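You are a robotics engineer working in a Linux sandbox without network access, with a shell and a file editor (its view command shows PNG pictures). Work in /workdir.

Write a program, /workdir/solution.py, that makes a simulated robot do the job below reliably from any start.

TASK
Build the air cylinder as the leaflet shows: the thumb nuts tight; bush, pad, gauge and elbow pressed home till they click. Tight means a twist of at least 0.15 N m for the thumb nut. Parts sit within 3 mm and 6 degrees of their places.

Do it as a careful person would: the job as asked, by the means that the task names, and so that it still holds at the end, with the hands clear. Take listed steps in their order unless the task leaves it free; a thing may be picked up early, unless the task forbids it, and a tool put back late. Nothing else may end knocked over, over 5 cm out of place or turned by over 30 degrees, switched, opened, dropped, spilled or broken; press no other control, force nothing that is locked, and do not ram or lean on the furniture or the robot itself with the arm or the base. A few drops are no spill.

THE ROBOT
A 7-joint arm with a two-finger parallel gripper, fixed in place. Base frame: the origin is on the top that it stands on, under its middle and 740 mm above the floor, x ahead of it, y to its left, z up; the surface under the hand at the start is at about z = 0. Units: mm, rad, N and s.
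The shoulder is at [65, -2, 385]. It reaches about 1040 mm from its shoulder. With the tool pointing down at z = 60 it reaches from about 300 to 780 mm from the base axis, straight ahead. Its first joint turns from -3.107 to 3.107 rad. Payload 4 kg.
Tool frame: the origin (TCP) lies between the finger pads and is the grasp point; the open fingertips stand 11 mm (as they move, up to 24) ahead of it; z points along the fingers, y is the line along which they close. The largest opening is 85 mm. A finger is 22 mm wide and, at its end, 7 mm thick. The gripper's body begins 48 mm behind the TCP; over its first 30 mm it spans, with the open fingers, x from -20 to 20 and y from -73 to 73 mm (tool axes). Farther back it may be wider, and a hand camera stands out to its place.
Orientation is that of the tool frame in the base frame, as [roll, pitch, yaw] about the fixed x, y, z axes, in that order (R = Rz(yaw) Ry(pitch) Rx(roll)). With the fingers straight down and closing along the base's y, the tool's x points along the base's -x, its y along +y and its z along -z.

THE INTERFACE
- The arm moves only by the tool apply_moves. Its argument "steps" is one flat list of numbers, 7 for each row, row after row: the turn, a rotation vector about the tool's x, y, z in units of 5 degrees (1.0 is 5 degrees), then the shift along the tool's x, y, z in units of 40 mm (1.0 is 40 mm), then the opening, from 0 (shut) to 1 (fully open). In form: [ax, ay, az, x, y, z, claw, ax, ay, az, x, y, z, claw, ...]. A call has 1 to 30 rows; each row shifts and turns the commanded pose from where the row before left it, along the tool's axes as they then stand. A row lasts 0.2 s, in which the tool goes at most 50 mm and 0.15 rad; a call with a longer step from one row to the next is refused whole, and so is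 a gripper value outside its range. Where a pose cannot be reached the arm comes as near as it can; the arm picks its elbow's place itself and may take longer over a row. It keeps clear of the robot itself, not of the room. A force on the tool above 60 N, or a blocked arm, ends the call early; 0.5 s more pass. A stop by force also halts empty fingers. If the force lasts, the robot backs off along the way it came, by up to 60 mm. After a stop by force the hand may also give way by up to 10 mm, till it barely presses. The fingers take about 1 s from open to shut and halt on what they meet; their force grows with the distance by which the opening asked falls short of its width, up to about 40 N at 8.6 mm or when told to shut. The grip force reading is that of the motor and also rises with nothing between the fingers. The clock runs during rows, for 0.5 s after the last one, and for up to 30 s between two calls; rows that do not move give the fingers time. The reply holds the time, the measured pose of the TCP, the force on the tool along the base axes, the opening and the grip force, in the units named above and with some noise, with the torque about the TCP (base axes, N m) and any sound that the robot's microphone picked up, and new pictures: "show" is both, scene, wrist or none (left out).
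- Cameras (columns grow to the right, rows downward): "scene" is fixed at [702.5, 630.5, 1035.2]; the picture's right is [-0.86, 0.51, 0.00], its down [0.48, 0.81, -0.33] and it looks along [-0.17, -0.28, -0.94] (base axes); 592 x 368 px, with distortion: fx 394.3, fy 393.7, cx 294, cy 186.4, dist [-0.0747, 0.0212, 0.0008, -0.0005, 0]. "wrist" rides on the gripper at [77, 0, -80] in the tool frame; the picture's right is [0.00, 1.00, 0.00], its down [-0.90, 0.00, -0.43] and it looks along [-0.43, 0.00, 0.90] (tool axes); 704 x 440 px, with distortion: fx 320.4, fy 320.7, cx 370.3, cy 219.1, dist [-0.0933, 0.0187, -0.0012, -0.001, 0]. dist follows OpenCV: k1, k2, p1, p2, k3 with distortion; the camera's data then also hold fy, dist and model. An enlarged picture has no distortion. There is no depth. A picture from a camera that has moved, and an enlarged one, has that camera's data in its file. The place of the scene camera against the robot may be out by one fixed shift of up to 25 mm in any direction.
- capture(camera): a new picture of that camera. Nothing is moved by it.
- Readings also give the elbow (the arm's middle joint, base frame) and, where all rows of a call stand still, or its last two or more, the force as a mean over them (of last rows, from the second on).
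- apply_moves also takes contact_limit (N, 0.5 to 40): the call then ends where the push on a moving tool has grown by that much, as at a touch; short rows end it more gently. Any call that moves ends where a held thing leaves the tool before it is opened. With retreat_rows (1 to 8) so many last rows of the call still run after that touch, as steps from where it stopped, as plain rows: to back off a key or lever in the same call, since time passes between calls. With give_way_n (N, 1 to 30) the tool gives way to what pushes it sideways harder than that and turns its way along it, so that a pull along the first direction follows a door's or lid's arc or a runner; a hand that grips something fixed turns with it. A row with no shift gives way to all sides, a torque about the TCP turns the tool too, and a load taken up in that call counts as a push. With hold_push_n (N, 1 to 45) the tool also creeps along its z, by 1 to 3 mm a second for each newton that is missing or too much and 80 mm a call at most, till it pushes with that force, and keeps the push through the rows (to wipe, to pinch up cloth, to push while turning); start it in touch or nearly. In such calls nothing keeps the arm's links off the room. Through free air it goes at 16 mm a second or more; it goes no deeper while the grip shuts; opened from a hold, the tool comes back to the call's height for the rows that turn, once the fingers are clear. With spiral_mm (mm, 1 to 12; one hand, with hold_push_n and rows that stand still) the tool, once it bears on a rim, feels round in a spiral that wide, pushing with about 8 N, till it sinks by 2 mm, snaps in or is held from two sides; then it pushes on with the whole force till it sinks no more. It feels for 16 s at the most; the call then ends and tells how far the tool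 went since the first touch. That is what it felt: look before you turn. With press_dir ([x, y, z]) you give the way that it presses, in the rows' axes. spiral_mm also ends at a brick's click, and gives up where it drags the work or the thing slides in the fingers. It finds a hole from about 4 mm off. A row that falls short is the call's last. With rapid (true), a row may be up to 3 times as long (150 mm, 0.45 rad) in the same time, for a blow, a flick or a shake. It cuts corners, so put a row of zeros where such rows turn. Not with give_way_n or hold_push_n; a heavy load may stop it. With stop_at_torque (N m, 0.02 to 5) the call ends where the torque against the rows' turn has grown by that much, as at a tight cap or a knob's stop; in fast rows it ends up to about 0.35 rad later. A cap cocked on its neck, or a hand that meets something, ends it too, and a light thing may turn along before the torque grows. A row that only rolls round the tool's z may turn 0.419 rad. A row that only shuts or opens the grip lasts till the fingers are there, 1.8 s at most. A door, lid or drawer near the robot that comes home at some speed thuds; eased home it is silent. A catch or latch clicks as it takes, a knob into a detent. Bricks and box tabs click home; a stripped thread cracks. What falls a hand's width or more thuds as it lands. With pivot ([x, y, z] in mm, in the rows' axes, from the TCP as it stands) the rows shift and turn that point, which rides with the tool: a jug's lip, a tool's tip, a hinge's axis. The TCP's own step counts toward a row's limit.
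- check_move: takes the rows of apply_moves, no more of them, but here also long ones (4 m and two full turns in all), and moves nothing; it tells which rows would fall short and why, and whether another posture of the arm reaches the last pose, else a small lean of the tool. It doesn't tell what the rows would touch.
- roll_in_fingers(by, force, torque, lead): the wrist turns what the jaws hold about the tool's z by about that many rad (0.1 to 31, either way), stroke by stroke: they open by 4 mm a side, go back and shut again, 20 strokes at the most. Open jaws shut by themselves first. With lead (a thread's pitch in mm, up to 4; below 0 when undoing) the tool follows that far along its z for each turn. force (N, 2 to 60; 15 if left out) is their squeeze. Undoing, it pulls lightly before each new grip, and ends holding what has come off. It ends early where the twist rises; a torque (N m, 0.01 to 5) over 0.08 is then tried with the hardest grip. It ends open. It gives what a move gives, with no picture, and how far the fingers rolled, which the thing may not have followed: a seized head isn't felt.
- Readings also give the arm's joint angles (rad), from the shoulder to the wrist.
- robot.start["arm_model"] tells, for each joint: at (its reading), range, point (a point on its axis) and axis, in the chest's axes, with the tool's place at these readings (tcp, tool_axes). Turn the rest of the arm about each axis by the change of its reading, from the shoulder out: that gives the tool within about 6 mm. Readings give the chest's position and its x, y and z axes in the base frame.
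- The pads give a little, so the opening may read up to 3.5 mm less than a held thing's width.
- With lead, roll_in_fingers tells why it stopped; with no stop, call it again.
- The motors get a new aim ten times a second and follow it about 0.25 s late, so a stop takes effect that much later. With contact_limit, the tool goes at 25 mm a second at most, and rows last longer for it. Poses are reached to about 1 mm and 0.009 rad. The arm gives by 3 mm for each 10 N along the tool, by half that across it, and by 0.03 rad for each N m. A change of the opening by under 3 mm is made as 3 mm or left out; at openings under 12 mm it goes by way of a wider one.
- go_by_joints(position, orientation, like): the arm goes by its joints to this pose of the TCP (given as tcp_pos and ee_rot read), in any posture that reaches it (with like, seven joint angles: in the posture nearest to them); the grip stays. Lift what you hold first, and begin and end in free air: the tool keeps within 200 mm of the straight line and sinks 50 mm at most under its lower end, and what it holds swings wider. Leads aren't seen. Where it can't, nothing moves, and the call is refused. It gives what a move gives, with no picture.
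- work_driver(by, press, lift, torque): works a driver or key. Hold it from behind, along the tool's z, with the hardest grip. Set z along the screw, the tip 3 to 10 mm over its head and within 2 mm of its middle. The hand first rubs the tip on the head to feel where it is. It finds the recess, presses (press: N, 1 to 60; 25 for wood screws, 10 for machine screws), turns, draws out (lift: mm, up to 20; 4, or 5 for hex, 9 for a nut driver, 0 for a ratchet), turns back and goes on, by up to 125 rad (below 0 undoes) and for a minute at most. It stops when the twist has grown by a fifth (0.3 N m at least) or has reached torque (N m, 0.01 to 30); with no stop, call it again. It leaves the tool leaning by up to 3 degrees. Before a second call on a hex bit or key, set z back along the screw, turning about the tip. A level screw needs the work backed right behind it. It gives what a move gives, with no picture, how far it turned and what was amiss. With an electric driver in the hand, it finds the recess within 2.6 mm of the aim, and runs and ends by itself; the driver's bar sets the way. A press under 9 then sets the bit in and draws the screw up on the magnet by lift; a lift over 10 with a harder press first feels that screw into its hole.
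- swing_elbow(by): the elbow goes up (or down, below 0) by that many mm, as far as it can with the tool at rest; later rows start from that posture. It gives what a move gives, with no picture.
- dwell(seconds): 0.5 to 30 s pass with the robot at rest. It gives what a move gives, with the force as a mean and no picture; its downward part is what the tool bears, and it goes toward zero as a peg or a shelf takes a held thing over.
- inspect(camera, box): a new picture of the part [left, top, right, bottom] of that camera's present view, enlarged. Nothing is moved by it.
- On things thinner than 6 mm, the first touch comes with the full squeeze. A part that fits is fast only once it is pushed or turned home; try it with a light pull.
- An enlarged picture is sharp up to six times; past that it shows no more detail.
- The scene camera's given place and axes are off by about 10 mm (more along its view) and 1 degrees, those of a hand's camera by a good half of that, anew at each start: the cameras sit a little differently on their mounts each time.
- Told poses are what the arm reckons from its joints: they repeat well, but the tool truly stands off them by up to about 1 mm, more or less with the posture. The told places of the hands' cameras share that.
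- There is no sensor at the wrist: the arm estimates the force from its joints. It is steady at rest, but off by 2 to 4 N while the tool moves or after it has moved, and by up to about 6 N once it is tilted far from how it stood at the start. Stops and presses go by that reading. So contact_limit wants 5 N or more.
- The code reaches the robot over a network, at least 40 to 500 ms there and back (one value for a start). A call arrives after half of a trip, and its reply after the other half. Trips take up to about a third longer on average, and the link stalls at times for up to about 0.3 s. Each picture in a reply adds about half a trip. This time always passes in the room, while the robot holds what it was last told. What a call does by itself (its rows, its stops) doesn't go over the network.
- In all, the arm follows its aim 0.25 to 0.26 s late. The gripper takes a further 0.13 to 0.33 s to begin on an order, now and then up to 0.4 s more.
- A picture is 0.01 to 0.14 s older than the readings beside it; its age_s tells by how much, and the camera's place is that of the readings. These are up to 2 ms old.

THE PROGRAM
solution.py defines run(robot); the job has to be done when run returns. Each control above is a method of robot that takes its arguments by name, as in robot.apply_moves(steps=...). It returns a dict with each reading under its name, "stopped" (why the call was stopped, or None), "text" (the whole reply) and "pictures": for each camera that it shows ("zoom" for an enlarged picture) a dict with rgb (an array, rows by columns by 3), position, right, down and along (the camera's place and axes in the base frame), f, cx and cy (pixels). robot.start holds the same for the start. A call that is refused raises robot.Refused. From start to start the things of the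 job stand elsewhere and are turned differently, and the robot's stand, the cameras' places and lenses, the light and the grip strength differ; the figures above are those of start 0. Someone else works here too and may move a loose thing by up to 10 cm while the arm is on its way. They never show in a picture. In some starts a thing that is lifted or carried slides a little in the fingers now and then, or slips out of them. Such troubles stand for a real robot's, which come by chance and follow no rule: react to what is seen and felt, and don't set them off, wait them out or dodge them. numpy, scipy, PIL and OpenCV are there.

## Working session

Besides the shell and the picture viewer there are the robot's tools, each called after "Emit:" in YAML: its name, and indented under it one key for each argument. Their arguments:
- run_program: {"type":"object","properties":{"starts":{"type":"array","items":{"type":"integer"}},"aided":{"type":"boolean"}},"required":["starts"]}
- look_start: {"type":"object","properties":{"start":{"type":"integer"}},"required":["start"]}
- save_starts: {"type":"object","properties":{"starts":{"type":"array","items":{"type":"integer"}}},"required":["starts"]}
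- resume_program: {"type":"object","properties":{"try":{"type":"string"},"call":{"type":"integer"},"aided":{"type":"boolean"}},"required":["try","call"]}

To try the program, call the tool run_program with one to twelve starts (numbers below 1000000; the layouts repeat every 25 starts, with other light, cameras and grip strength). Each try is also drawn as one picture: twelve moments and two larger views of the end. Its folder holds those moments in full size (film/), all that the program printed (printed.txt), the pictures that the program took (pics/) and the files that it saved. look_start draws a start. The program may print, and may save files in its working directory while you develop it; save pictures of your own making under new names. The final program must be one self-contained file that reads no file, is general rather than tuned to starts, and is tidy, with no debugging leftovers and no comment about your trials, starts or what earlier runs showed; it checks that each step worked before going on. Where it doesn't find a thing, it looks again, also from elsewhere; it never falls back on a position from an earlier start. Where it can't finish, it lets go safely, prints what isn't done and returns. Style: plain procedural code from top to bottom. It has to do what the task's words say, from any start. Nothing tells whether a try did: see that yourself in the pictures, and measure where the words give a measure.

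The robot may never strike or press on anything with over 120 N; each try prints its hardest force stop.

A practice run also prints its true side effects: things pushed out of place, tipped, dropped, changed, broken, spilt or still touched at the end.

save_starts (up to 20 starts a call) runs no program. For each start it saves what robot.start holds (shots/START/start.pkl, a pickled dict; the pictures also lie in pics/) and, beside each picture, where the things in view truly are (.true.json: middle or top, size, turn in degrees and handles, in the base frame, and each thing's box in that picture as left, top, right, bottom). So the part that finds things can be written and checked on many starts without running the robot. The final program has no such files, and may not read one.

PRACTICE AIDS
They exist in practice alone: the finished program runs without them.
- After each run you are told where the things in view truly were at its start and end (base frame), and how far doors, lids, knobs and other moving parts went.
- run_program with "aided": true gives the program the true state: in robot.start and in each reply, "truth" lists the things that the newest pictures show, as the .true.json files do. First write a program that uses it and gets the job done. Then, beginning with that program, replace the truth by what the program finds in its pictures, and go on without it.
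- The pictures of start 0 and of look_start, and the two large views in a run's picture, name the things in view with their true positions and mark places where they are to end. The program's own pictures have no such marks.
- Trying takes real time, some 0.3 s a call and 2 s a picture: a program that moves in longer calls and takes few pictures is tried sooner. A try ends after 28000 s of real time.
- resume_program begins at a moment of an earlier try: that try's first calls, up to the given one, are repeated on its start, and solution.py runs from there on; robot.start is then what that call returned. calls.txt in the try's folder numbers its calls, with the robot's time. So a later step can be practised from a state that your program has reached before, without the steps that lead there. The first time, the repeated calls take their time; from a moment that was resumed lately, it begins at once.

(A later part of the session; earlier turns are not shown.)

```bash
cd /workdir; cat src/p0_geo.py src/p1_things.py
```

```text
"""Builds the air cylinder: finds the fixture and the parts with the hand camera, then fits them in the leaflet's order.

Lengths are in mm. A pose is a 4 x 4 matrix. A shape is a list of solids, each turned or drawn along its own z.
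"""
import itertools

import cv2
import numpy as np
from scipy.optimize import least_squares
from scipy.spatial import cKDTree

X, Y, Z = np.eye(3)
PI = np.pi
S = {}


# ---------------------------------------------------------------- poses

def unit(v):
    return v / (np.linalg.norm(v, axis=-1, keepdims=True) + 1e-12)


def wrap(angle):
    return (angle + PI) % (2 * PI) - PI


def frame(at=(0, 0, 0), turn=(0, 0, 0)):
    """The pose at a point, turned by a rotation vector."""
    T = np.eye(4)
    T[:3, :3] = cv2.Rodrigues(np.array(turn, float))[0]
    T[:3, 3] = at
    return T


def spin(axis, angle):
    return frame(turn=axis * angle)


def turns(vectors):
    """Rotation matrices of many rotation vectors."""
    a = np.linalg.norm(vectors, axis=1)[:, None, None]
    K = np.cross(np.eye(3), unit(vectors)[:, None])
    return np.eye(3) + np.sin(a) * K + (1 - np.cos(a)) * K @ K


def inv(T):
    U = np.eye(4)
    U[:3, :3] = T[:3, :3].T
    U[:3, 3] = -T[:3, :3].T @ T[:3, 3]
    return U


def apply(T, points):
    return np.asarray(points, float) @ T[:3, :3].T + T[:3, 3]


def turn_of(T):
    return cv2.Rodrigues(np.ascontiguousarray(T[:3, :3]))[0].ravel()


def angle_between(a, b):
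    return np.arccos(np.clip(unit(a) @ unit(b), -1, 1))


def swing(a, b):
    """The shortest turn that takes direction a to direction b."""
    axis = np.cross(a, b)
    return spin(unit(axis) if np.linalg.norm(axis) > 1e-9 else X, angle_between(a, b))


def placed(T, at):
    U = T.copy()
    U[:3, 3] = at
    return U


def heading(v):
    return np.arctan2(v[1], v[0])


def circle(count):
    a = np.arange(count) * 2 * PI / count
    return np.c_[np.cos(a), np.sin(a), 0 * a]


# ---------------------------------------------------------------- shapes

def solid(colour, outer, bore=None, corners=None, at=(0, 0, 0), turn=(0, 0, 0)):
    """Outer and bore are lists of (z, radius). With corners it is a prism; with one outer pair, a flat mark."""
    return dict(colour=colour, outer=np.array(outer, float), bore=None if bore is None else np.array(bore, float),
                corners=None if corners is None else np.array(corners, float), pose=frame(at, turn))


def block(colour, low, high, bore=None):
    (x0, y0, z0), (x1, y1, z1) = low, high
    return solid(colour, [(z0, 1), (z1, 1)], bore, [(x0, y0), (x1, y0), (x1, y1), (x0, y1)])


def moved(shape, T):
    return [dict(s, pose=T @ s['pose']) for s in shape]


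def sides(s):
    return zip(s['corners'], np.roll(s['corners'], -1, 0))


def inside(s, P, margin=0.0):
    """Which of the points, given in the solid's own frame, lie in it."""
    z, rho = P[..., 2], np.hypot(P[..., 0], P[..., 1])
    ok = (z > s['outer'][0, 0] + margin) & (z < s['outer'][-1, 0] - margin)
    if s['corners'] is None:
        ok &= rho < np.interp(z, *s['outer'].T) - margin
    else:
        for a, b in sides(s):
            n = unit(np.array([b[1] - a[1], a[0] - b[0]]))
            ok &= P[..., 0] * n[0] + P[..., 1] * n[1] < a @ n - margin
    if s['bore'] is not None:
        ok &= rho > np.interp(z, *s['bore'].T) + margin
    return ok


def bounds(s):
    c = s['outer'][:, 1].max() * np.array([[-1, -1], [1, 1]]) if s['corners'] is None else s['corners']
    return np.r_[c.min(0), s['outer'][0, 0]], np.r_[c.max(0), s['outer'][-1, 0]]


def hidden(shape, P, eye):
    """Which of the points the shape hides from the eye."""
    out = np.zeros(len(P), bool)
    for s in shape:
        if s['colour'] in SEE_THROUGH or len(s['outer']) == 1:
            continue
        U = inv(s['pose'])
        p = apply(U, P)
        d = unit(apply(U, eye) - p) + 1e-9
        a, b = ((end - p) / d for end in bounds(s))
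        near, far = np.minimum(a, b).max(1).clip(0), np.maximum(a, b).min(1)
        k = np.flatnonzero((far > near + 0.2) & ~out)
        if len(k):
            t = near[k, None] + (far - near)[k, None] * np.linspace(0.2, 0.99, 12) ** 2
            out[k] = inside(s, p[k, None] + t[..., None] * d[k, None], 0.08).any(1)
    return out


def spread(a, b, step):
    """Evenly spaced points between a and b."""
    n = max(1, round(np.linalg.norm(b - a) / step))
    return a + np.outer((np.arange(n) + 0.5) / n, b - a)


def outline(shape, eye, step, screens=()):
    """Points on the edges that the eye sees, and the edges' directions there."""
    points, tangents = [], []
    for s in shape:
        eye_here, outer = apply(inv(s['pose']), eye), s['outer']
        rings, lines = [] if s['bore'] is None else list(s['bore']), []
        if s['corners'] is None:
            rings += list(outer)
            for (z0, r0), (z1, r1) in zip(outer, outer[1:]):
                c = (r0 + (r1 - r0) / (z1 - z0) * (eye_here[2] - z0)) / (np.hypot(*eye_here[:2]) + 1e-9)
                if z1 - z0 > 2.5 and abs(c) < 1:
                    for a in heading(eye_here) + np.arccos(c) * np.array([-1, 1]):
                        out = np.array([np.cos(a), np.sin(a), 0])
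                        lines.append((r0 * out + z0 * Z, r1 * out + z1 * Z))
        else:
            for a, b in sides(s):
                lines += [(np.r_[a, z], np.r_[b, z]) for z in outer[:, 0]]
                lines.append((np.r_[a, outer[0, 0]], np.r_[a, outer[-1, 0]]))
        pieces = [(spread(a, b, step), unit(b - a)) for a, b in lines]
        for z, r in rings:
            out = circle(max(8, int(2 * PI * r / step)))
            pieces.append((r * out + z * Z, out[:, [1, 0, 2]] * [-1, 1, 0]))
        points.append(apply(s['pose'], np.vstack([p for p, _ in pieces])))
        tangents.append(np.vstack([d + 0 * p for p, d in pieces]) @ s['pose'][:3, :3].T)
    points, tangents = np.vstack(points), np.vstack(tangents)
    seen = ~hidden([*shape, *screens], points, eye)
    return points[seen], tangents[seen]


def skin(shape, step):
    """Points about a step apart on the shape's surface, with their normals and the number of their solid."""
    rows = []
    for number, s in enumerate(shape):
        if len(s['outer']) == 1:
            continue
        pieces = []
        if s['corners'] is None:
            bore = s['outer'][[0, -1]] * [1, 0] if s['bore'] is None else s['bore']
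            profile = np.vstack([s['outer'], bore[::-1], s['outer'][:1]])
            for a, b in zip(profile, profile[1:]):
                dz, dr = unit(b - a)
                for z, r in spread(a, b, step):
                    if r > 0 and np.linalg.norm(b - a) > 0.3 * step:
                        out = circle(max(6, int(2 * PI * r / step)))
                        pieces.append((r * out + z * Z, dz * out - dr * Z))
        else:
            low, high = bounds(s)
            for a, b in sides(s):
                for z in spread(low[2:], high[2:], step):
                    pieces.append((spread(np.r_[a, z], np.r_[b, z], step), unit(np.cross(np.r_[b - a, 0], Z))))
            xs, ys = (spread(low[i:i + 1], high[i:i + 1], step) for i in (0, 1))
            sheet = np.stack(np.meshgrid(xs, ys, (low[2] + high[2]) / 2), -1).reshape(-1, 3)
            sheet = sheet[inside(s, sheet)] * [1, 1, 0]
            pieces += [(sheet + low[2] * Z, -Z), (sheet + high[2] * Z, Z)]
        for p, n in pieces:
            rows.append(np.c_[apply(s['pose'], p), (n + 0 * p) @ s['pose'][:3, :3].T, np.full(len(p), number)])
    rows = np.vstack(rows)
    for s in shape:
        rows = rows[~inside(s, apply(inv(s['pose']), rows[:, :3] + 0.2 * rows[:, 3:6]))]
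    return rows[:, :3], rows[:, 3:6], rows[:, 6].astype(int)


# ---------------------------------------------------------------- the things of the job

SEE_THROUGH = ('glass', 'wire')
RODS = [(-31, -31), (31, 31), (31, -31), (-31, 31)]
HEXAGON = circle(6)[:, [1, 0]][::-1]
FORWARD = dict(at=(0, 0, 28), turn=(PI / 2, 0, 0))

# Each shape stands as in the finished cylinder, with its foot at z = 0. The fixture's y points to the leaflet.
SHAPES = dict(
    fixture=[block('board', (-97, -52, 0), (97, 52, 8)), block('steel', (-39, -39, 8), (39, 39, 30)),
             block('steel', (-92, -14.8, 8), (-39, 14.8, 30)), block('steel', (39, -14.8, 8), (92, 14.8, 30)),
             solid('steel', [(31.5, 22.6), (34, 22.6), (36, 20.4)]),
             solid('black', [(30, 4.5)], at=(-76, 0, 0)), solid('black', [(30, 5.5)], at=(76, 0, 0)),
             *[solid('steel', [(30, 2.8), (124.8, 2.8), (126.3, 2)], at=(x, y, 0)) for x, y in RODS],
             *[solid('steel', [(8.8, 5.5)], at=(x, y, 0)) for x in (-84, 84) for y in (-38, 38)]],
    barrel=[solid('glass', [(0, 27), (70, 27)], [(0, 24), (70, 24)])],
    piston=[solid('steel', [(0, 21), (1, 21.8), (4, 21.8)]), solid('black', [(4, 22.5), (9.5, 22.5)]),
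            solid('steel', [(9.5, 21.8), (14, 21.8)]), solid('steel', [(14, 6), (121, 6), (122, 5)]),
            solid('steel', [(122, 4), (129.7, 4), (131, 2.7)])],
    tube=[solid('blue', [(0, 11), (1.3, 12.4), (18.7, 12.4), (20, 11)], [(0, 7.7), (1.2, 6.5), (18.8, 6.5), (20, 7.7)])],
    ring=[solid('orange', [(0, 10.5), (1, 11.5), (9, 11.5), (10, 10.5)], [(0, 7.7), (1.2, 6.5), (8.8, 6.5), (10, 7.7)])],
    spring=[solid('wire', [(1.2, 15.9), (41.6, 15.9)], [(1.2, 13.9), (41.6, 13.9)])],
    cap=[solid('red', [(0, 20.4), (2, 22.6), (6, 22.6)], [(0, 9.2), (6, 9.2)]),
         block('red', (-40, -40, 6), (40, 40, 22), [(6, 9.2), (22, 9.2)]),
         solid('red', [(22, 15), (34, 15)], [(22, 9.2), (33, 9.2), (34, 10.3)]),
         *[solid('black', [(22, 3.8)], at=(x, y, 0)) for x, y in RODS]],
    nut=[solid('brass', [(0, 7), (9.5, 7)], [(0, 4.5), (1.2, 3.3), (9.5, 3.3)]),
         solid('brass', [(9.5, 11.1), (20, 11), (21, 10.1)], [(9.5, 3.4), (21, 3.4)])],
    bush=[solid('brass', [(0, 8), (1, 9), (16.3, 9)], [(0, 7.5), (1, 6.5), (16.3, 6.5)]),
          solid('brass', [(16.3, 14), (24, 14), (25, 13)], [(16.3, 6.5), (25, 6.7)])],
    pad=[solid('black', [(0, 9), (10.5, 9)], [(0, 4.2), (10.5, 4.2)]),
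         solid('black', [(10.5, 15.8), (17.6, 16), (20, 13.5)])],
    gauge=[solid('brass', [(0, 2.8), (1.2, 4), (10.2, 4)]), solid('brass', [(10.2, 1), (17.5, 1)], corners=8.6 * HEXAGON),
           solid('black', [(17.5, 16.2), (19.4, 18), (33, 18)]), solid('white', [(33, 16.5), (34.2, 16.5)])],
    elbow=[solid('brass', [(0, 3.75), (1.25, 5), (10, 5)]), solid('brass', [(10, 1), (16, 1)], corners=9.3 * HEXAGON),
           solid('black', [(16, 8), (35, 8), (37, 6)]), solid('black', [(0, 6.5), (19.2, 6.5)], **FORWARD),
           solid('red', [(19.2, 5.9), (22, 5.9)], [(19.2, 2.75), (22, 2.75)], **FORWARD)])

ORDER = ['barrel', 'piston', 'tube', 'ring', 'spring', 'cap', 'nut', 'nut', 'nut', 'nut', 'bush', 'pad', 'gauge', 'elbow']

# The tilts, in degrees, at which each part comes to rest on a flat top, the usual ones more than once.
RESTS = dict(barrel=[0, 0, 0, 12, 90], piston=[0, 0, 98], tube=[0, 0, 0, 90], ring=[0, 0, 35, 90], spring=[0, 0, 90],
             cap=[0, 0, 0, 0, 0, 180], nut=[0, 0, 68, 90, 180], bush=[0, 0, 73, 90, 180], pad=[0, 0, 90, 180],
             gauge=[0, 0, 90, 180], elbow=[90, 94, 159, 180])

# The scores from which a part counts as seen, and as seen beyond doubt.
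SCORES = dict(dict.fromkeys(ORDER, (1.0, 1.4)), barrel=(0.8, 0.85), piston=(1.0, 1.15), spring=(1.0, 1.05), elbow=(1.0, 1.25))

# Where the pads may press on a part: width, stretch of its axis, and the frame along whose y they close.
PLAIN = np.eye(4)
GRIPS = dict(barrel=[(54, 0, 70, PLAIN)], piston=[(12, 14, 121, PLAIN)], tube=[(24.6, 1, 19, PLAIN)],
             ring=[(23, 0.5, 9.5, PLAIN)], spring=[(32.6, 1, 42, PLAIN)],
             cap=[(30, 22, 34, spin(Z, a)) for a in (0, PI / 6, PI / 3)],
             nut=[(22.2, 10, 20.5, PLAIN)], bush=[(28, 16, 25, PLAIN), (18, 1, 16, PLAIN)], pad=[(32, 10, 18, PLAIN)],
             gauge=[(36, 18, 34, PLAIN)],
             elbow=[(27.2, 25.5, 30.5, frame((0, -5.6, 0))), (18.6, 10, 16, PLAIN),
                    *[(16, 17, 35, spin(Z, PI / 2 + a)) for a in (0, -0.5, 0.5)],
                    *[(13, 9, 19, frame(**FORWARD) @ spin(Z, a)) for a in (0, -0.4, 0.4)],
                    *[(10, 1, 9.5, spin(Z, a)) for a in (0, -0.4, 0.4)],
                    *[(37, -4, 4, frame((0, 0, 18.5), Z * a) @ spin(X, PI / 2)) for a in (0, PI / 2)]])

# Heights of a part's foot over the table: where it arrives, where it enters, where it is let go and where it ends.
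HEIGHTS = dict(barrel=(140, 36, 30, 30), piston=(140, 100, 36, 36), tube=(178, 167, 96, 50), ring=(178, 167, 100, 70),
               spring=(178, 167, 69, 50), cap=(180, 121, 94, 94), nut=(138, 126.3, 116, 116), bush=(178, 167, 112, 112),
               pad=(178, 167, 158, 158), gauge=(44, 30, 20, 20), elbow=(44, 30, 20, 20))
ENGAGED = dict(nut=123.8, bush=122, pad=165.5, gauge=24.5, elbow=24.5)
BOARD = 9
EITHER_END_UP = ('barrel', 'tube', 'ring', 'spring')
PRESSED = ('bush', 'pad', 'gauge', 'elbow')

# The nuts' thread: its pitch, the turns that bring a nut almost onto the cap, and the twist (N m) taken for tight.
PITCH, FREE_TURNS, TIGHT = 1.0, 5.9, 0.18

# How far (rad) the elbow's outlet may point off the front when it is pressed home.
ASKEW = 0.05

# The table's front edge, the wall and the leaflet in the fixture's frame; the robot's stand and mast in the base frame.
FRONT_EDGE, WALL = -380, 400
LEAFLET = [solid('white', [(-170, 1), (170, 1)], corners=[(0, 232), (0, 400), (-275, 400), (-275, 335)],
                 turn=(0, PI / 2, 0))]
STAND = [block('black', (-90, -145, 96), (135, 212, 145)), solid('black', [(0, 125), (20, 125)]),
         solid('black', [(20, 60), (96, 60)], at=(0, 0, 0)), solid('white', [(145, 60), (440, 60)], at=(60, 0, 0)),
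         solid('black', [(145, 28), (1000, 28)], at=(-38, 163, 0))]
```

```bash
cd /workdir; cat src/p3_see.py src/p4_find.py
```

```text
# ---------------------------------------------------------------- pictures

# Mean and spread of log(red / green), log(blue / green) and log(brightness), all taken against the table's green.
COLOURS = dict(
    table=[(0, 0, -0.05), (0.04, 0.04, 0.28)], board=[(0.25, 0.14, -0.13), (0.04, 0.04, 0.2)],
    steel=[(0.2, 0.05, 0.3), (0.06, 0.06, 0.35)], white=[(0.18, 0.12, 0.72), (0.05, 0.05, 0.18)],
    black=[(0.18, 0.03, -0.75), (0.08, 0.09, 0.42)], blue=[(-0.17, 0.6, 0), (0.12, 0.15, 0.42)],
    orange=[(0.73, -0.54, 0.42), (0.12, 0.2, 0.35)], red=[(1.02, 0, 0.2), (0.24, 0.08, 0.4)],
    brass=[(0.32, -0.34, 0), (0.13, 0.18, 0.6)], glass=[(0.08, 0.12, -0.05), (0.06, 0.045, 0.2)],
    wire=[(0.18, 0.06, 0.14), (0.05, 0.06, 0.3)], wood=[(0.365, -0.21, 0.55), (0.022, 0.035, 0.13)])
NAMES = list(COLOURS)
UNSEEN = 64 ** 3
SIGHT = np.array([0, -0.2, 0.98])


def camera_pose(shot):
    u, _, v = np.linalg.svd(np.c_[shot['right'], shot['down'], shot['along']])
    T = np.eye(4)
    T[:3, :3], T[:3, 3] = u @ v, shot['position']
    return T


def camera(view):
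    return view['tool'] @ S['mount']


def project(view, P):
    return P[..., :2] / P[..., 2:] * view['f'] + view['centre']


def picture(point, size):
    """An enlarged picture, about size mm high, round a point."""
    lens, P = S['lens'], apply(inv(S['tool'] @ S['mount']), point)
    x = P[:2] / P[2]
    u, v = x * (1 + lens['dist'][0] * (x @ x) + lens['dist'][1] * (x @ x) ** 2) * lens['f'] + (lens['cx'], lens['cy'])
    rows, columns = lens['rgb'].shape[:2]
    high = np.clip(size * lens['f'] / P[2], rows / 6, rows)
    wide = high * columns / rows
    left, top = np.clip(u - wide / 2, 0, columns - wide), np.clip(v - high / 2, 0, rows - high)
    shot = call('inspect', camera='wrist', box=[int(n) for n in (left, top, left + wide, top + high)])['pictures']['zoom']
    return dict(tool=camera_pose(shot) @ inv(S['told mount']), rgb=shot['rgb'], f=shot['f'],
                centre=np.array([shot['cx'], shot['cy']]), scale=shot['f'] / P[2], width=S['width'])


def look_from(point, wish, distance, roll=None):
    """Puts the camera about that far from the point, as near to the wished direction and wrist roll as it can."""
    roll = 0.7 * S['joints'][6] if roll is None else roll
    sight = S['mount'][:3, :3] @ unit(SIGHT)
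    ways = [unit(wish)] + [np.sin(a) * out + np.cos(a) * Z for a in (0.12, 0.3, 0.5, 0.7, 0.9) for out in circle(12)]
    choices = sorted(itertools.product(ways, (1, 1.25, 1.6)), key=lambda c: angle_between(c[0], wish) + c[1])
    boxes, points, tries = load_boxes(), obstacles(point), 0
    for way, farther in choices:
        eye = point + way * distance * farther
        ray = placed(swing(Z, -way), eye)
        if gap(ray, np.array([[(-5, -5, 0), (5, 5, distance * farther - 70)]]), points) < 3:
            continue
        poses = [swing(-Z, -way) @ spin(Z, yaw) @ DOWN @ swing(sight, Z) for yaw in np.arange(16) * PI / 8]
        poses = [placed(R, eye - R[:3, :3] @ S['mount'][:3, 3]) for R in poses]
        poses = [(T, r) for T, strain, r in zip(poses, *postures(poses)) if strain < 0.1 and abs(r) < 2.8]
        for T, _ in sorted(poses, key=lambda c: abs(c[1] - roll) + angle_between(c[0][:3, 2], -Z)):
            if clearance(T, boxes, points) > 25:
                tries += 1
                if tries == 7 and 'fixture' in S:
                    straighten_arm()
                if tries > 20 or travel(T, rest=2):
                    return tries <= 20
    return False


def learn_colours(views):
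    """Tabulates, for every pixel colour, how much likelier each paint is than the table or a board."""
    rgb = np.vstack([v['rgb'][::3, ::3].reshape(-1, 3) for v in views]) + 8.0
    hue = np.log(rgb[:, [0, 2]] / rgb[:, 1:2])
    green = (hue.sum(1) < -0.19) & (hue[:, 0] < 0.04) & (hue[:, 1] > -0.45) & (rgb[:, 1] > 50)
    if green.mean() < 0.03:
        return False
    levels = np.arange(64) * 4 + 9.5
    c = np.log(np.stack(np.meshgrid(levels, levels, levels, indexing='ij'), -1).reshape(-1, 3)
               / np.median(rgb[green], 0)).astype(np.float32)
    c = np.c_[c[:, 0] - c[:, 1], c[:, 2] - c[:, 1], c.max(1)]
    likely = {name: np.exp(-0.5 * (((c - mean) / sigma) ** 2).sum(1)) / np.prod(sigma)
              for name, (mean, sigma) in COLOURS.items()}
    ground = (likely['table'] + likely['board']) / 2 + 4
    odds = np.array([np.log((likely[name] + 0.15 * ground) / ground).clip(None, 2.5) for name in NAMES])
    odds[NAMES.index('brass'), likely['wood'] > 800] = 0
    S['odds'] = np.c_[odds, np.zeros(len(NAMES))].astype(np.float16)
    return True


def hand_shape(view):
    return moved([block('black', *box) for box in hand_boxes(view['width'])[:10]], view['tool'])


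def coarse(view):
    """A picture as searches use it: colour codes with the fingers blanked, and blurred edge directions."""
    if 'coarse' not in view:
        shrink = min(1.0, 2.0 / view['scale'])
        rgb = cv2.resize(view['rgb'], None, fx=shrink, fy=shrink, interpolation=cv2.INTER_AREA)
        small = dict(f=view['f'] * shrink, centre=(view['centre'] + 0.5) * shrink - 0.5)
        smooth = cv2.GaussianBlur(rgb.astype(np.float32), (0, 0), 0.7)
        code = (smooth / 4).astype(np.int32) @ np.array([4096, 64, 1], np.int32)
        dx, dy = (cv2.Sobel(np.log(smooth + 25), -1, *d) / 8 for d in ((1, 0), (0, 1)))
        edges = np.stack([(dx * dx - dy * dy).sum(2), 2 * (dx * dy).sum(2)], -1)
        edges /= np.linalg.norm(edges, axis=2, keepdims=True) + 0.002
        blank = np.zeros(code.shape, np.uint8)
        for box in hand_boxes(view['width'])[:8]:
            P = apply(inv(S['mount']), list(itertools.product(*(box + [[-2], [2]]).T)))
            P[:, 2] = P[:, 2].clip(5)
            cv2.fillConvexPoly(blank, cv2.convexHull(project(small, P).astype(np.int32)), 1)
        blank[[0, -1]], blank[:, [0, -1]] = 1, 1
        code[blank > 0], edges[blank > 0] = UNSEEN, 0
        view['coarse'] = dict(small, code=code, edges=cv2.GaussianBlur(edges, (0, 0), 1.3).astype(np.float16))
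    return view['coarse']


def pixels(small, P):
    """Rows and columns of points in the camera's frame; what falls outside lands on the blank border."""
    rows, columns = small['code'].shape
    depth = small['f'] / P[..., 2].clip(1)
    return ((P[..., 1] * depth + small['centre'][1] + 0.5).clip(0, rows - 1).astype(np.int32),
            (P[..., 0] * depth + small['centre'][0] + 0.5).clip(0, columns - 1).astype(np.int32))


# ---------------------------------------------------------------- matching shapes to pictures

def sphere(count):
    z, a = 1 - (2 * np.arange(count) + 1) / count, np.arange(count) * 2.39996
    return np.c_[np.sqrt(1 - z * z) * np.cos(a), np.sqrt(1 - z * z) * np.sin(a), z]


ASPECTS = sphere(240)


def aspect(kind, number):
    """Samples of what a thing shows from one side: surface point, paint, edge point and direction, point beside it."""
    if ('skin', kind) not in S:
        S['skin', kind] = skin(SHAPES[kind], 4 if kind == 'fixture' else 2)
    if ('aspect', kind, number) not in S:
        shape, eye, count = SHAPES[kind], 600 * ASPECTS[number], 160 if kind == 'fixture' else 56
        points, normals, owner = S['skin', kind]
        share = (normals @ ASPECTS[number]).clip(0)
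        share[share > 0] *= ~hidden(shape, (points + 0.2 * normals)[share > 0], eye)
        picks = np.searchsorted(np.cumsum(share) / share.sum(), (np.arange(count) + 0.5) / count)
        edge, along = outline(shape, eye, 2)
        k = np.linspace(0, len(edge) - 1, count).astype(int)
        paints = [NAMES.index(shape[i]['colour']) for i in owner[picks]]
        flat = swing(Z, ASPECTS[number])[:3, :3]
        round_about = points[picks, None] + np.vstack([r * circle(7) for r in (5, 9, 14)]) @ flat.T
        apart = cKDTree(points @ flat[:, :2]).query(round_about @ flat[:, :2])[0]
        beside = round_about[np.arange(count), abs(apart - 4.5).argmin(1)]
        beside[apart.max(1) < 3] = beside[apart.max(1).argmax()]
        S['aspect', kind, number] = np.c_[points[picks], paints, edge[k], along[k], beside].astype(np.float32)
    return S['aspect', kind, number]


def match(kind, poses, views):
    """How well the pictures agree with the thing at each of many poses: by colour, and by edges."""
    colour, edge, weight = np.zeros((3, len(poses)))
    for view in views:
        small, C = coarse(view), (inv(camera(view)) @ poses).astype(np.float32)
        k = np.flatnonzero(small['code'][pixels(small, C[:, :3, :3] @ middle(kind) + C[:, :3, 3])] != UNSEEN)
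        if not len(k):
            continue
        R, t = C[k, :3, :3], C[k, None, :3, 3]
        numbers, which = np.unique((-(t @ R)[:, 0] @ ASPECTS.T).argmax(1), return_inverse=True)
        samples = np.array([aspect(kind, n) for n in numbers])[which]
        R = R.transpose(0, 2, 1)
        code, beside = (small['code'][pixels(small, samples[..., i:i + 3] @ R + t)] for i in (0, 10))
        paint, P, D = samples[..., 3].astype(int), samples[..., 4:7] @ R + t, samples[..., 7:10] @ R
        du, dv = (D[..., i] * P[..., 2] - P[..., i] * D[..., 2] for i in (0, 1))
        e = small['edges'][pixels(small, P)].astype(np.float32)
        on, off = (S['odds'][paint, c].astype(np.float32) for c in (code, beside))
        colour[k] += (on - 0.7 * off.clip(0)).mean(1)
        edge[k] += ((e[..., 0] * (dv * dv - du * du) - e[..., 1] * 2 * du * dv) / (du * du + dv * dv + 1e-6)).mean(1)
        weight[k] += (code != UNSEEN).mean(1)
    return colour / (weight + 0.4), edge / (weight + 0.4)


def merit(kind, poses, views):
    colour, edge = match(kind, poses, views)
    return 0.25 * colour + edge


def height(kind):
    return max(s['outer'][-1, 0] for s in SHAPES[kind])


def middle(kind):
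    return Z * min(25, height(kind) / 2)


def climb(kind, poses, views, shift, turn, rounds=8, brood=24):
    """Improves each pose by ever smaller random changes; returns the poses, best first, and their merits."""
    for size in np.geomspace(1, 0.12, rounds):
        young = np.repeat(poses, brood, 0)
        change = S['dice'].normal(size=(len(young), 6)) * size * np.r_[shift, turn]
        change[::brood] = 0
        centre = young[:, :3, :3] @ middle(kind) + young[:, :3, 3]
        young[:, :3, :3] = turns(change[:, 3:]) @ young[:, :3, :3]
        young[:, :3, 3] = centre + change[:, :3] - young[:, :3, :3] @ middle(kind)
        merits = merit(kind, young, views).reshape(-1, brood)
        poses = young[np.arange(len(poses)) * brood + merits.argmax(1)]
    order = np.argsort(-merits.max(1))
    return poses[order], merits.max(1)[order]


def measure(view, shape, T, span, screens=()):
    """Finds the shape's edges in a picture within span mm of where the pose T puts them.

    Gives points of the shape, the planes through the camera on which they were seen, and weights."""
    C = inv(camera(view)) @ T
    step = max(1.0, 3 / view['scale'])
    P, D = outline(shape, inv(C)[:3, 3], step, moved([*hand_shape(view), *screens], inv(T)))
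    seen = apply(C, P)
    uv = project(view, seen)
    k = (uv > 4).all(1) & (uv < np.array(view['rgb'].shape[1::-1]) - 5).all(1) & (seen[:, 2] > 20)
    if k.sum() < 8:
        return None
    P, uv = P[k], uv[k]
    along = unit(project(view, apply(C, P + 0.1 * D[k])) - uv)
    across = along[:, ::-1] * [1, -1]
    span = max(1.5, span * view['f'] / seen[k, 2].mean())
    t = np.arange(-int(span) - 3, int(span) + 4.0)
    smooth = cv2.GaussianBlur(view['rgb'].astype(np.float32), (0, 0), 0.8)
    spots = uv[:, None] + t[:, None] * across[:, None]
    line = sum(cv2.remap(smooth, (spots + s * along[:, None]).astype(np.float32), None, cv2.INTER_LINEAR,
                         borderMode=cv2.BORDER_REPLICATE) for s in (-1.5, 0, 1.5)) / 3
    slope = np.linalg.norm(line[:, 2:] - line[:, :-2], axis=2) / 2
    a, b, c, t = slope[:, :-2], slope[:, 1:-1], slope[:, 2:], t[2:-2]
    appeal = np.where((b >= a) & (b > c), np.sqrt(b), 0) * np.exp(-0.7 * (t / span) ** 2)
    best = np.arange(len(uv)), appeal.argmax(1)
    a, b, c = a[best], b[best], c[best]
    uv = uv + (t[best[1]] + np.clip(0.5 * (a - c) / (a - 2 * b + c - 1e-6), -0.5, 0.5))[:, None] * across
    planes = unit(np.cross(np.c_[uv - view['centre'], np.full(len(uv), view['f'])], np.c_[along, np.zeros(len(uv))]))
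    return dict(view=view, points=P, planes=planes, weights=(appeal[best] > 0) * b * b / (b * b + 12),
                trust=step / 5 / max(0.12, 0.35 / view['scale']) ** 2)


def solve(found, T, prior, pivot, slack, tolerance):
    """The pose that best explains measured edges, held to the prior pose by a slack in shift and turn."""
    stiffness = 1 / np.square(slack)
    for _ in range(4):
        centre = apply(T, pivot)
        H = np.diag(stiffness)
        g = stiffness * np.r_[centre - apply(prior, pivot), turn_of(T @ inv(prior))]
        for m in found:
            eye, P = camera(m['view']), apply(T, m['points'])
            N = m['planes'] @ eye[:3, :3].T
            m['miss'] = (m['planes'] * apply(inv(eye), P)).sum(1)
            J = np.c_[N, np.cross(P - centre, N)]
            w = m['weights'] * m['trust'] / (1 + (m['miss'] / tolerance) ** 2) ** 2
            H, g = H + J.T @ (J * w[:, None]), g + J.T @ (w * m['miss'])
        x = -np.linalg.solve(H, g)
        T = frame(centre + x[:3], x[3:]) @ frame(-centre) @ T
    return T


def fit(views, shape, T, slack, pivot=(0, 0, 0), spans=(2.5, 1.5, 0.8, 0.5), screens=(), within=0.45):
    """Refines a pose on the edges; also tells what share of the outline lies within so many mm of one."""
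    prior = T
    for span in spans:
        found = [m for m in (measure(view, shape, T, span, screens) for view in views) if m]
        if not found:
            return T, 0.0
        T = solve(found, T, prior, pivot, slack, max(0.9 * within, 0.7 * span))
    return T, np.concatenate([m['weights'] * (abs(m['miss']) < max(within, 0.9 / m['view']['scale'])) for m in found]).mean()


# ---------------------------------------------------------------- finding the fixture

def ground_points(view, rows, columns, level):
    """Where pixels of a coarse picture lie, if they show something at that height."""
    small, eye = coarse(view), camera(view)
    rays = np.c_[np.c_[columns, rows] - small['centre'], np.full(len(rows), small['f'])] @ eye[:3, :3].T
    return eye[:3, 3] + rays * ((level - eye[2, 3]) / rays[:, 2].clip(None, -1))[:, None]


def spot_fixture(view):
    """Searches one picture for the fixture; returns its pose and how well the edges agree."""
    steel = S['odds'][NAMES.index('steel')][coarse(view)['code']].astype(np.float32)
    spots = ground_points(view, *np.nonzero(cv2.blur(steel, (25, 25)) > -0.2), 30)
    spots = np.unique(np.round(spots[:, :2] / 9), axis=0) * 9
    if len(spots) < 4:
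        return np.eye(4), 0.0
    best = []
    for yaw in np.arange(20) * PI / 20:
        poses = np.tile(spin(Z, yaw), (len(spots), 1, 1))
        poses[:, :2, 3] = spots
        best += list(poses[np.argsort(-merit('fixture', poses, [view]))[:2]])
< truncated lines 290-296 >
...ne['along'] * scene['position'][2] / scene['along'][2]
    eye = centre + 500 * unit(Z - scene['along'])
    for offset in [np.zeros(3), *230 * circle(6)]:
        point = centre + offset
        if look_from(point, eye - point, np.linalg.norm(eye - point)):
            view = picture(point, 460)
            if learn_colours([view]):
                T, agreement = spot_fixture(view)
                note('fixture', T[:3, 3], agreement)
                if agreement > 0.5:
                    return T
    raise RuntimeError('the fixture was not found')


def reconcile(views, sightings, T):
    """The camera's place on the hand and the fixture's pose that best explain how the camera saw the fixture each time."""
    def poses(x):
        return S['told mount'] @ frame(x[:3], x[3:6] / 100), T @ frame(x[6:9], Z * x[9] / 100)

    def misfit(x):
        mount, fixture = poses(x)
        offs = [inv(fixture) @ view['tool'] @ mount @ seen for view, seen in zip(views, sightings)]
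        errors = [np.r_[apply(off, 30 * Z) - 30 * Z, turn_of(off)] / (0.5, 0.5, 0.8, 0.003, 0.003, 0.0015) for off in offs]
        return np.concatenate([x[:6] / (5, 5, 10, 0.8, 0.8, 0.8), *errors])

    return poses(least_squares(misfit, np.zeros(10), loss='soft_l1', f_scale=2).x)


def calibrate(T):
    """Measures the fixture from all round, which also gives the camera's true place on the hand."""
    views, sightings = [], []
    for roll, way in zip((-2, -2, 0, 0, 2, 2)[::1 if S['joints'][6] < 0 else -1], circle(6)[[0, 3, 1, 4, 2, 5]]):
        point = apply(T, (0, 0, 40))
        if not look_from(point, Z + 0.4 * way, 330, roll):
            continue
        view = picture(point, 230)
        own = climb('fixture', np.array([T] * 6), [view], (3, 3, 5) if len(views) > 2 else (7, 7, 9), (0, 0, 0.02), 12)[0][0]
        for _ in range(2):
            own, agreement = fit([view], SHAPES['fixture'], own, (9, 9, 15, 0.01, 0.01, 0.05))
        note('view', own[:3, 3], agreement)
        if agreement > 0.5:
            views.append(view)
            sightings.append(inv(camera(view)) @ own)
            S['mount'], T = reconcile(views, sightings, upright(own))
    if len(views) < 4:
        raise RuntimeError('the fixture could not be measured')
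    return T, views


def upright(T):
    return frame(T[:3, 3], Z * heading(T[:3, 0]))


def facing_leaflet(T, scene):
    """Of the fixture's two ways round, the one that has the white leaflet behind it in the scene picture."""
    face = np.array([(x, 245 + 0.4 * z, z) for x in range(-180, 181, 20) for z in range(10, 200, 20)])
    lens = dict(f=scene['f'], centre=(scene['cx'], scene['cy']))

    def whiteness(U):
        uv = project(lens, apply(inv(camera_pose(scene)) @ U, face)).astype(np.float32)
        return cv2.remap(scene['rgb'], uv[None], None, cv2.INTER_NEAREST).min(2).mean()

    note('white', whiteness(T), whiteness(T @ spin(Z, PI)))
    return max(T, T @ spin(Z, PI), key=whiteness)


def facing_ports(T, views):
    """Of the fixture's two ways round, the one with the narrower port on the left."""
    ports = [s for s in SHAPES['fixture'] if s['colour'] == 'black']

    def agreement(U):
        return fit(views, ports, U, [1e-3] * 6, spans=(0.6,), screens=moved(SHAPES['fixture'], U))[1]

    note('ports', agreement(T), agreement(T @ spin(Z, PI)))
    return T @ spin(Z, PI) if agreement(T @ spin(Z, PI)) > agreement(T) + 0.15 else T


def furnish(T):
    """Notes the fixture's pose, and with it the leaflet and the wall behind it."""
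    wall = [(x, WALL, z) for x in range(-900, 900, 30) for z in range(0, 900, 30)]
    S['fixture'], S['room'] = T, np.vstack([skin(STAND, 12)[0], apply(T, np.vstack([skin(LEAFLET, 14)[0], wall]))])


# ---------------------------------------------------------------- finding the parts

def survey(skew=0.0):
    """Pictures of the work area, each patch of it from two sides; with a skew, from other sides and up to the wall."""
    T, views = S['fixture'], []
    patches = [(x, y) for y, xs in ((-190, (-390, -130, 130, 390)), (110, (390, 130, -130, -390))) for x in xs]
    patches += [(-380, 300), (380, 300)] if skew else []
    for (x, y), side in itertools.product(patches, (0, 1)):
        point = apply(T, (x, y, 0))
        wish = T[:3, :3] @ (Z + 0.4 * spin(Z, skew + (-0.5, -2.6)[side])[:3, 0])
        if np.linalg.norm(point) > 140 and look_from(point, wish, 470):
            views.append(picture(point, 340))
    return views


def paint_odds(points, views):
    """For each paint, its mean odds at the points over the pictures; and how many pictures show each point."""
    total, count = np.zeros((len(NAMES), len(points)), np.float32), np.zeros(len(points))
    for view in views:
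        code = coarse(view)['code'][pixels(coarse(view), apply(inv(camera(view)), points))]
        k = np.flatnonzero(code != UNSEEN)
        total[:, k] += S['odds'][:, code[k]]
        count[k] += 1
    return total / count.clip(1), count


def floor_plan(centre, radius):
    """A 4 mm grid over the table, as far as it lies within a radius of a centre."""
    xs, ys = np.arange(-640, 640, 4.0), np.arange(FRONT_EDGE, WALL + 30, 4.0)
    x, y, _ = apply(inv(S['fixture']), centre)
    plan = np.stack(np.meshgrid(xs[abs(xs - x) < radius], ys[abs(ys - y) < radius], 0, indexing='ij'), -1)[:, :, 0]
    return apply(S['fixture'], plan)


def spots(views, centre, radius, floor=0):
    """Places where something stands out from the table and the boards, and by how much each paint does there."""
    plan, found = floor_plan(centre, radius), []
    for level in (6, 16, 26):
        points = plan.reshape(-1, 3) + (floor + level) * Z
        odds, count = paint_odds(points, views)
        odds = (odds * count / (count + 0.4)).reshape(-1, *plan.shape[:2]).astype(np.float32)
        odds = np.array([cv2.blur(o, (2, 2)) - cv2.blur(o.clip(0), (25, 25)) for o in odds]).reshape(len(NAMES), -1)
        k = odds[2:].max(0) > 0.1
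        for s in moved([*LEAFLET, *SHAPES['fixture'][1:4]], S['fixture']):
            k &= ~inside(s, apply(inv(s['pose']), points), -4)
        found.append(np.c_[points[k], odds.T[k]])
    return np.vstack(found)


def rest_poses(kind, count, floor):
    """Random ways in which the thing may stand or lie, on a floor or on a board."""
    dice = S['dice']
    yaw, tilt, roll = dice.uniform(0, (2 * PI, PI, 2 * PI), (count, 3)).T
    usual = dice.random(count) < 0.75
    tilt[usual], roll[usual] = np.radians(dice.choice(RESTS[kind], usual.sum())), dice.choice([0, PI], usual.sum())
    poses = np.tile(np.eye(4), (count, 1, 1))
    poses[:, :3, :3] = turns(np.outer(yaw, Z)) @ turns(np.outer(tilt, Y)) @ turns(np.outer(roll, Z))
    poses[:, 2, 3] = (floor or dice.choice([0, 0, BOARD], count)) - (poses[:, 2, :3] @ cloud(kind)[::3].T).min(1)
    return poses


def guesses(kind, views, places, effort, floor):
    """The best of many random poses that put a painted piece of the part where that paint was seen."""
    points, _, owner = skin(SHAPES[kind][:3 if kind == 'piston' else None], 3)
    paints = np.array([NAMES.index(s['colour']) for s in SHAPES[kind]])[owner]
    best, count = [], effort * (1200 if kind == 'piston' else 400)
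    for paint in np.unique(paints):
        odds, surface = places[:, 3 + paint], points[paints == paint]
        free = odds > 0.1
        for _ in range((30 // len(np.unique(paints)) + 5) * min(effort, 2)):
            if not free.any():
                break
            peak = places[np.flatnonzero(free)[odds[free].argmax()], :3]
            near = free & (np.linalg.norm(places[:, :2] - peak[:2], axis=1) < 25)
            free &= ~near
            poses = rest_poses(kind, count, floor)
            anchors = S['dice'].choice(places[near, :3], count, p=odds[near] ** 2 / (odds[near] ** 2).sum())
            pieces = S['dice'].choice(surface, (count, 8)) @ poses[:, :3, :3].transpose(0, 2, 1)
            level = abs(pieces[..., 2] + poses[:, 2, 3:] - anchors[:, 2:]).argmin(1)
            poses[:, :2, 3] = (anchors - pieces[np.arange(count), level])[:, :2]
            best += list(poses[np.argsort(-merit(kind, poses, facing(views, peak)[:3]))[:6 * effort]])
    return np.array(best).reshape(-1, 4, 4)


def search(kind, views, places, effort=1, floor=0):
    """Likely poses of a part among the places, best first, each with a score."""
    poses, found = guesses(kind, views, places, effort, floor), []
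    if not len(poses):
        return []
    axes = [0, 1, 2] if kind == 'elbow' else [2]
    poses, _ = climb(kind, poses[np.argsort(-merit(kind, poses, views))[:100]], views, (4, 4, 2), [0.25] * 3, 5, 16)
    for T, value in zip(*climb(kind, poses[:30], views, (2, 2, 2), [0.25] * 3, 10, 20)):
        twin = any(overlap(kind, T, kind, U) and (inv(T) @ U).diagonal()[axes].min() > 0.9 for _, U in found)
        if value > 0.3 and -4 < lowest(kind, T) - floor < 14 and not twin and len(found) < 12:
            found.append(rate(kind, T, views))
    return sorted(found, key=lambda f: -f[0])


def other_ways(kind, T, views):
    """The likeliest ways in which a part that was seen at about the pose T may rest there, each with a score."""
    body, found = cloud(kind), []
    centre, floors = apply(T, body.mean(0)), (0, BOARD) if lowest(kind, T) < 14 else (lowest(kind, T),)
    rolls = dict(elbow=np.arange(12) * PI / 6, cap=[0, PI / 4]).get(kind, [0])
    for tilt in np.radians(sorted(set(RESTS[kind]))):
        poses = [spin(Z, yaw) @ spin(Y, tilt) @ spin(Z, roll) for yaw in np.arange(24) * PI / 12 for roll in rolls]
        poses = np.array([placed(R, (centre - apply(R, body.mean(0))) * (1, 1, 0) + (floor - lowest(kind, R)) * Z)
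                          for R in poses for floor in floors])
        poses, _ = climb(kind, poses[np.argsort(-merit(kind, poses, views))[:48]], views, (2, 2, 2), (0.04, 0.04, 0.12), 6, 16)
        found += [rate(kind, U, views) for U in poses[:2]]
    return found


def rate(kind, T, views):
    """Refines a part's pose and scores it; a part that is really there scores over 1.

    From above, the head of an upturned part passes for an upright one, so a pose with the stem up is favoured."""
    views = facing(views, apply(T, middle(kind)))
    T, agreement = fit(views, SHAPES[kind], T, (2, 2, 2, 0.1, 0.1, 0.1), middle(kind))
    bias = 0.2 * (kind in ('nut', 'bush', 'pad') and T[2, 2] < -0.95) - 0.1 * max(0, -2 - lowest(kind, T))
    return merit(kind, T[None], views)[0] + agreement * (1 if len(views) > 1 else 0.4) + bias, T


def facing(views, point):
    """The pictures that show a point."""
    return [v for v in views if coarse(v)['code'][pixels(coarse(v), apply(inv(camera(v)), point))] != UNSEEN]


def overlap(kind, T, other, U):
    """Whether two things would take up the same room."""
    if np.linalg.norm(apply(T, middle(kind)) - apply(U, middle(other))) > 130:
        return False
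    return any(np.any([inside(dict(s, bore=None), apply(inv(B @ s['pose']) @ A, cloud(a)), -0.5)
                       for s in SHAPES[b]], 0).mean() > 0.2 for a, A, b, B in ((kind, T, other, U), (other, U, kind, T)))


def take_stock(views, radius=540):
    """Finds all the parts that are still loose, and maps what else stands on the table."""
    places = spots(views, apply(S['fixture'], -200 * Y), radius)
    S['things'] = [t for t in S['things'] if t['fitted']]
    wanted, offers = list(ORDER), []
    for thing in S['things'][1:]:
        wanted.remove(thing['kind'])
    for kind in dict.fromkeys(wanted):
        found = search(kind, views, places)
        if sum(score > 1.3 for score, _ in found) < wanted.count(kind):
            found += search(kind, views, places, 3)
        offers += [(score, kind, T) for score, T in found if not any(
            other == kind and overlap(kind, T, kind, U) for other, U in S['mistaken'])]
    for score, kind, T in sorted(offers, key=lambda offer: -offer[0]):
        if score > 0.8 and kind in wanted and not any(overlap(kind, T, t['kind'], t['pose']) for t in S['things']):
            S['things'].append(dict(kind=kind, pose=T, fitted=False))
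            wanted.remove(kind)
            note('stock', kind, score, apply(T, middle(kind)), np.degrees(angle_between(T[:3, 2], Z)))
    map_clutter(views)


def ground_classes(view):
    """Each pixel as table (0), wooden top (1), board (2), something else (3), something pale (4) or of no account (5)."""
    small = coarse(view)
    table, wood, board, steel = (S['odds'][NAMES.index(name)][small['code']] for name in ('table', 'wood', 'board', 'steel'))
    grey = (small['code'] // 64 % 64).astype(np.uint8)
    bright = grey > 1.25 * cv2.medianBlur(grey, 31) + 1
    tests = [small['code'] == UNSEEN, (steel > -0.5) | bright, table > -0.7, board > -0.9, wood > 1]
    classes = np.select(tests, [5, 4, 0, 2, 1], 3).astype(np.uint8)
    known = [s for t in S['things'] for s in moved(SHAPES[t['kind']], t['pose'])] + STAND
    for s in known:
        if len(s['outer']) > 1:
            P = apply(inv(camera(view)) @ s['pose'], skin([dict(s, pose=np.eye(4))], 1 + np.ptp(bounds(s)) / 12)[0])
            if P[:, 2].min() > 30:
                hull = cv2.convexHull(project(small, P).astype(np.int32))
                cv2.polylines(cv2.fillConvexPoly(classes, hull, 5), [hull], True, 5, 9)
    return classes


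def map_clutter(views):
    """Notes points on the boards and on whatever no picture sees past, and the places where the table is bare."""
    plan, classes = floor_plan(apply(S['fixture'], -200 * Y), 540), [ground_classes(view) for view in views]

    def votes(points):
        seen = [c[pixels(coarse(v), apply(inv(camera(v)), points))] for v, c in zip(views, classes)]
        return [(np.array(seen) == number).sum(0) for number in range(5)]

    def tidy(mask, operation, size):
        return cv2.morphologyEx(mask.astype(np.uint8), operation, np.ones((size, size))) > 0

    table, wood, *others = votes(plan + BOARD * Z)
    bare = tidy(table >= wood + sum(others), cv2.MORPH_CLOSE, 3) & tidy(table > 0, cv2.MORPH_CLOSE, 15)
    heights = np.uint16(BOARD) * tidy(tidy(sum(others) > 4 * (table + wood), cv2.MORPH_OPEN, 5), cv2.MORPH_CLOSE, 7)
    standing, levels = np.ones(heights.shape, bool), [*range(14, 50, 4), *range(50, 290, 8)]
    for level in levels:
        table, wood, board, other, pale = votes(plan + level * Z)
        standing &= other + pale >= np.maximum(2 * (table + wood + board) + (2 if level <= 50 else 0), 5 * (table + wood))
        if level == 50:
            by_wall = apply(inv(S['fixture']), plan)[..., 1] > 150
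            standing = tidy(tidy(standing & by_wall & (pale > other), cv2.MORPH_OPEN, 3), cv2.MORPH_CLOSE, 31)
        heights[standing] = level
    sunk = cv2.erode(heights, np.ones((3, 3)))
    S['clutter'] = np.vstack([plan[(heights == z) | (heights > z) & (sunk < z)] + z * Z for z in [BOARD, *levels]])
    S['bare'] = plan[tidy(bare, cv2.MORPH_ERODE, 21) & (apply(inv(S['fixture']), plan)[..., 1] > FRONT_EDGE + 140)]
```

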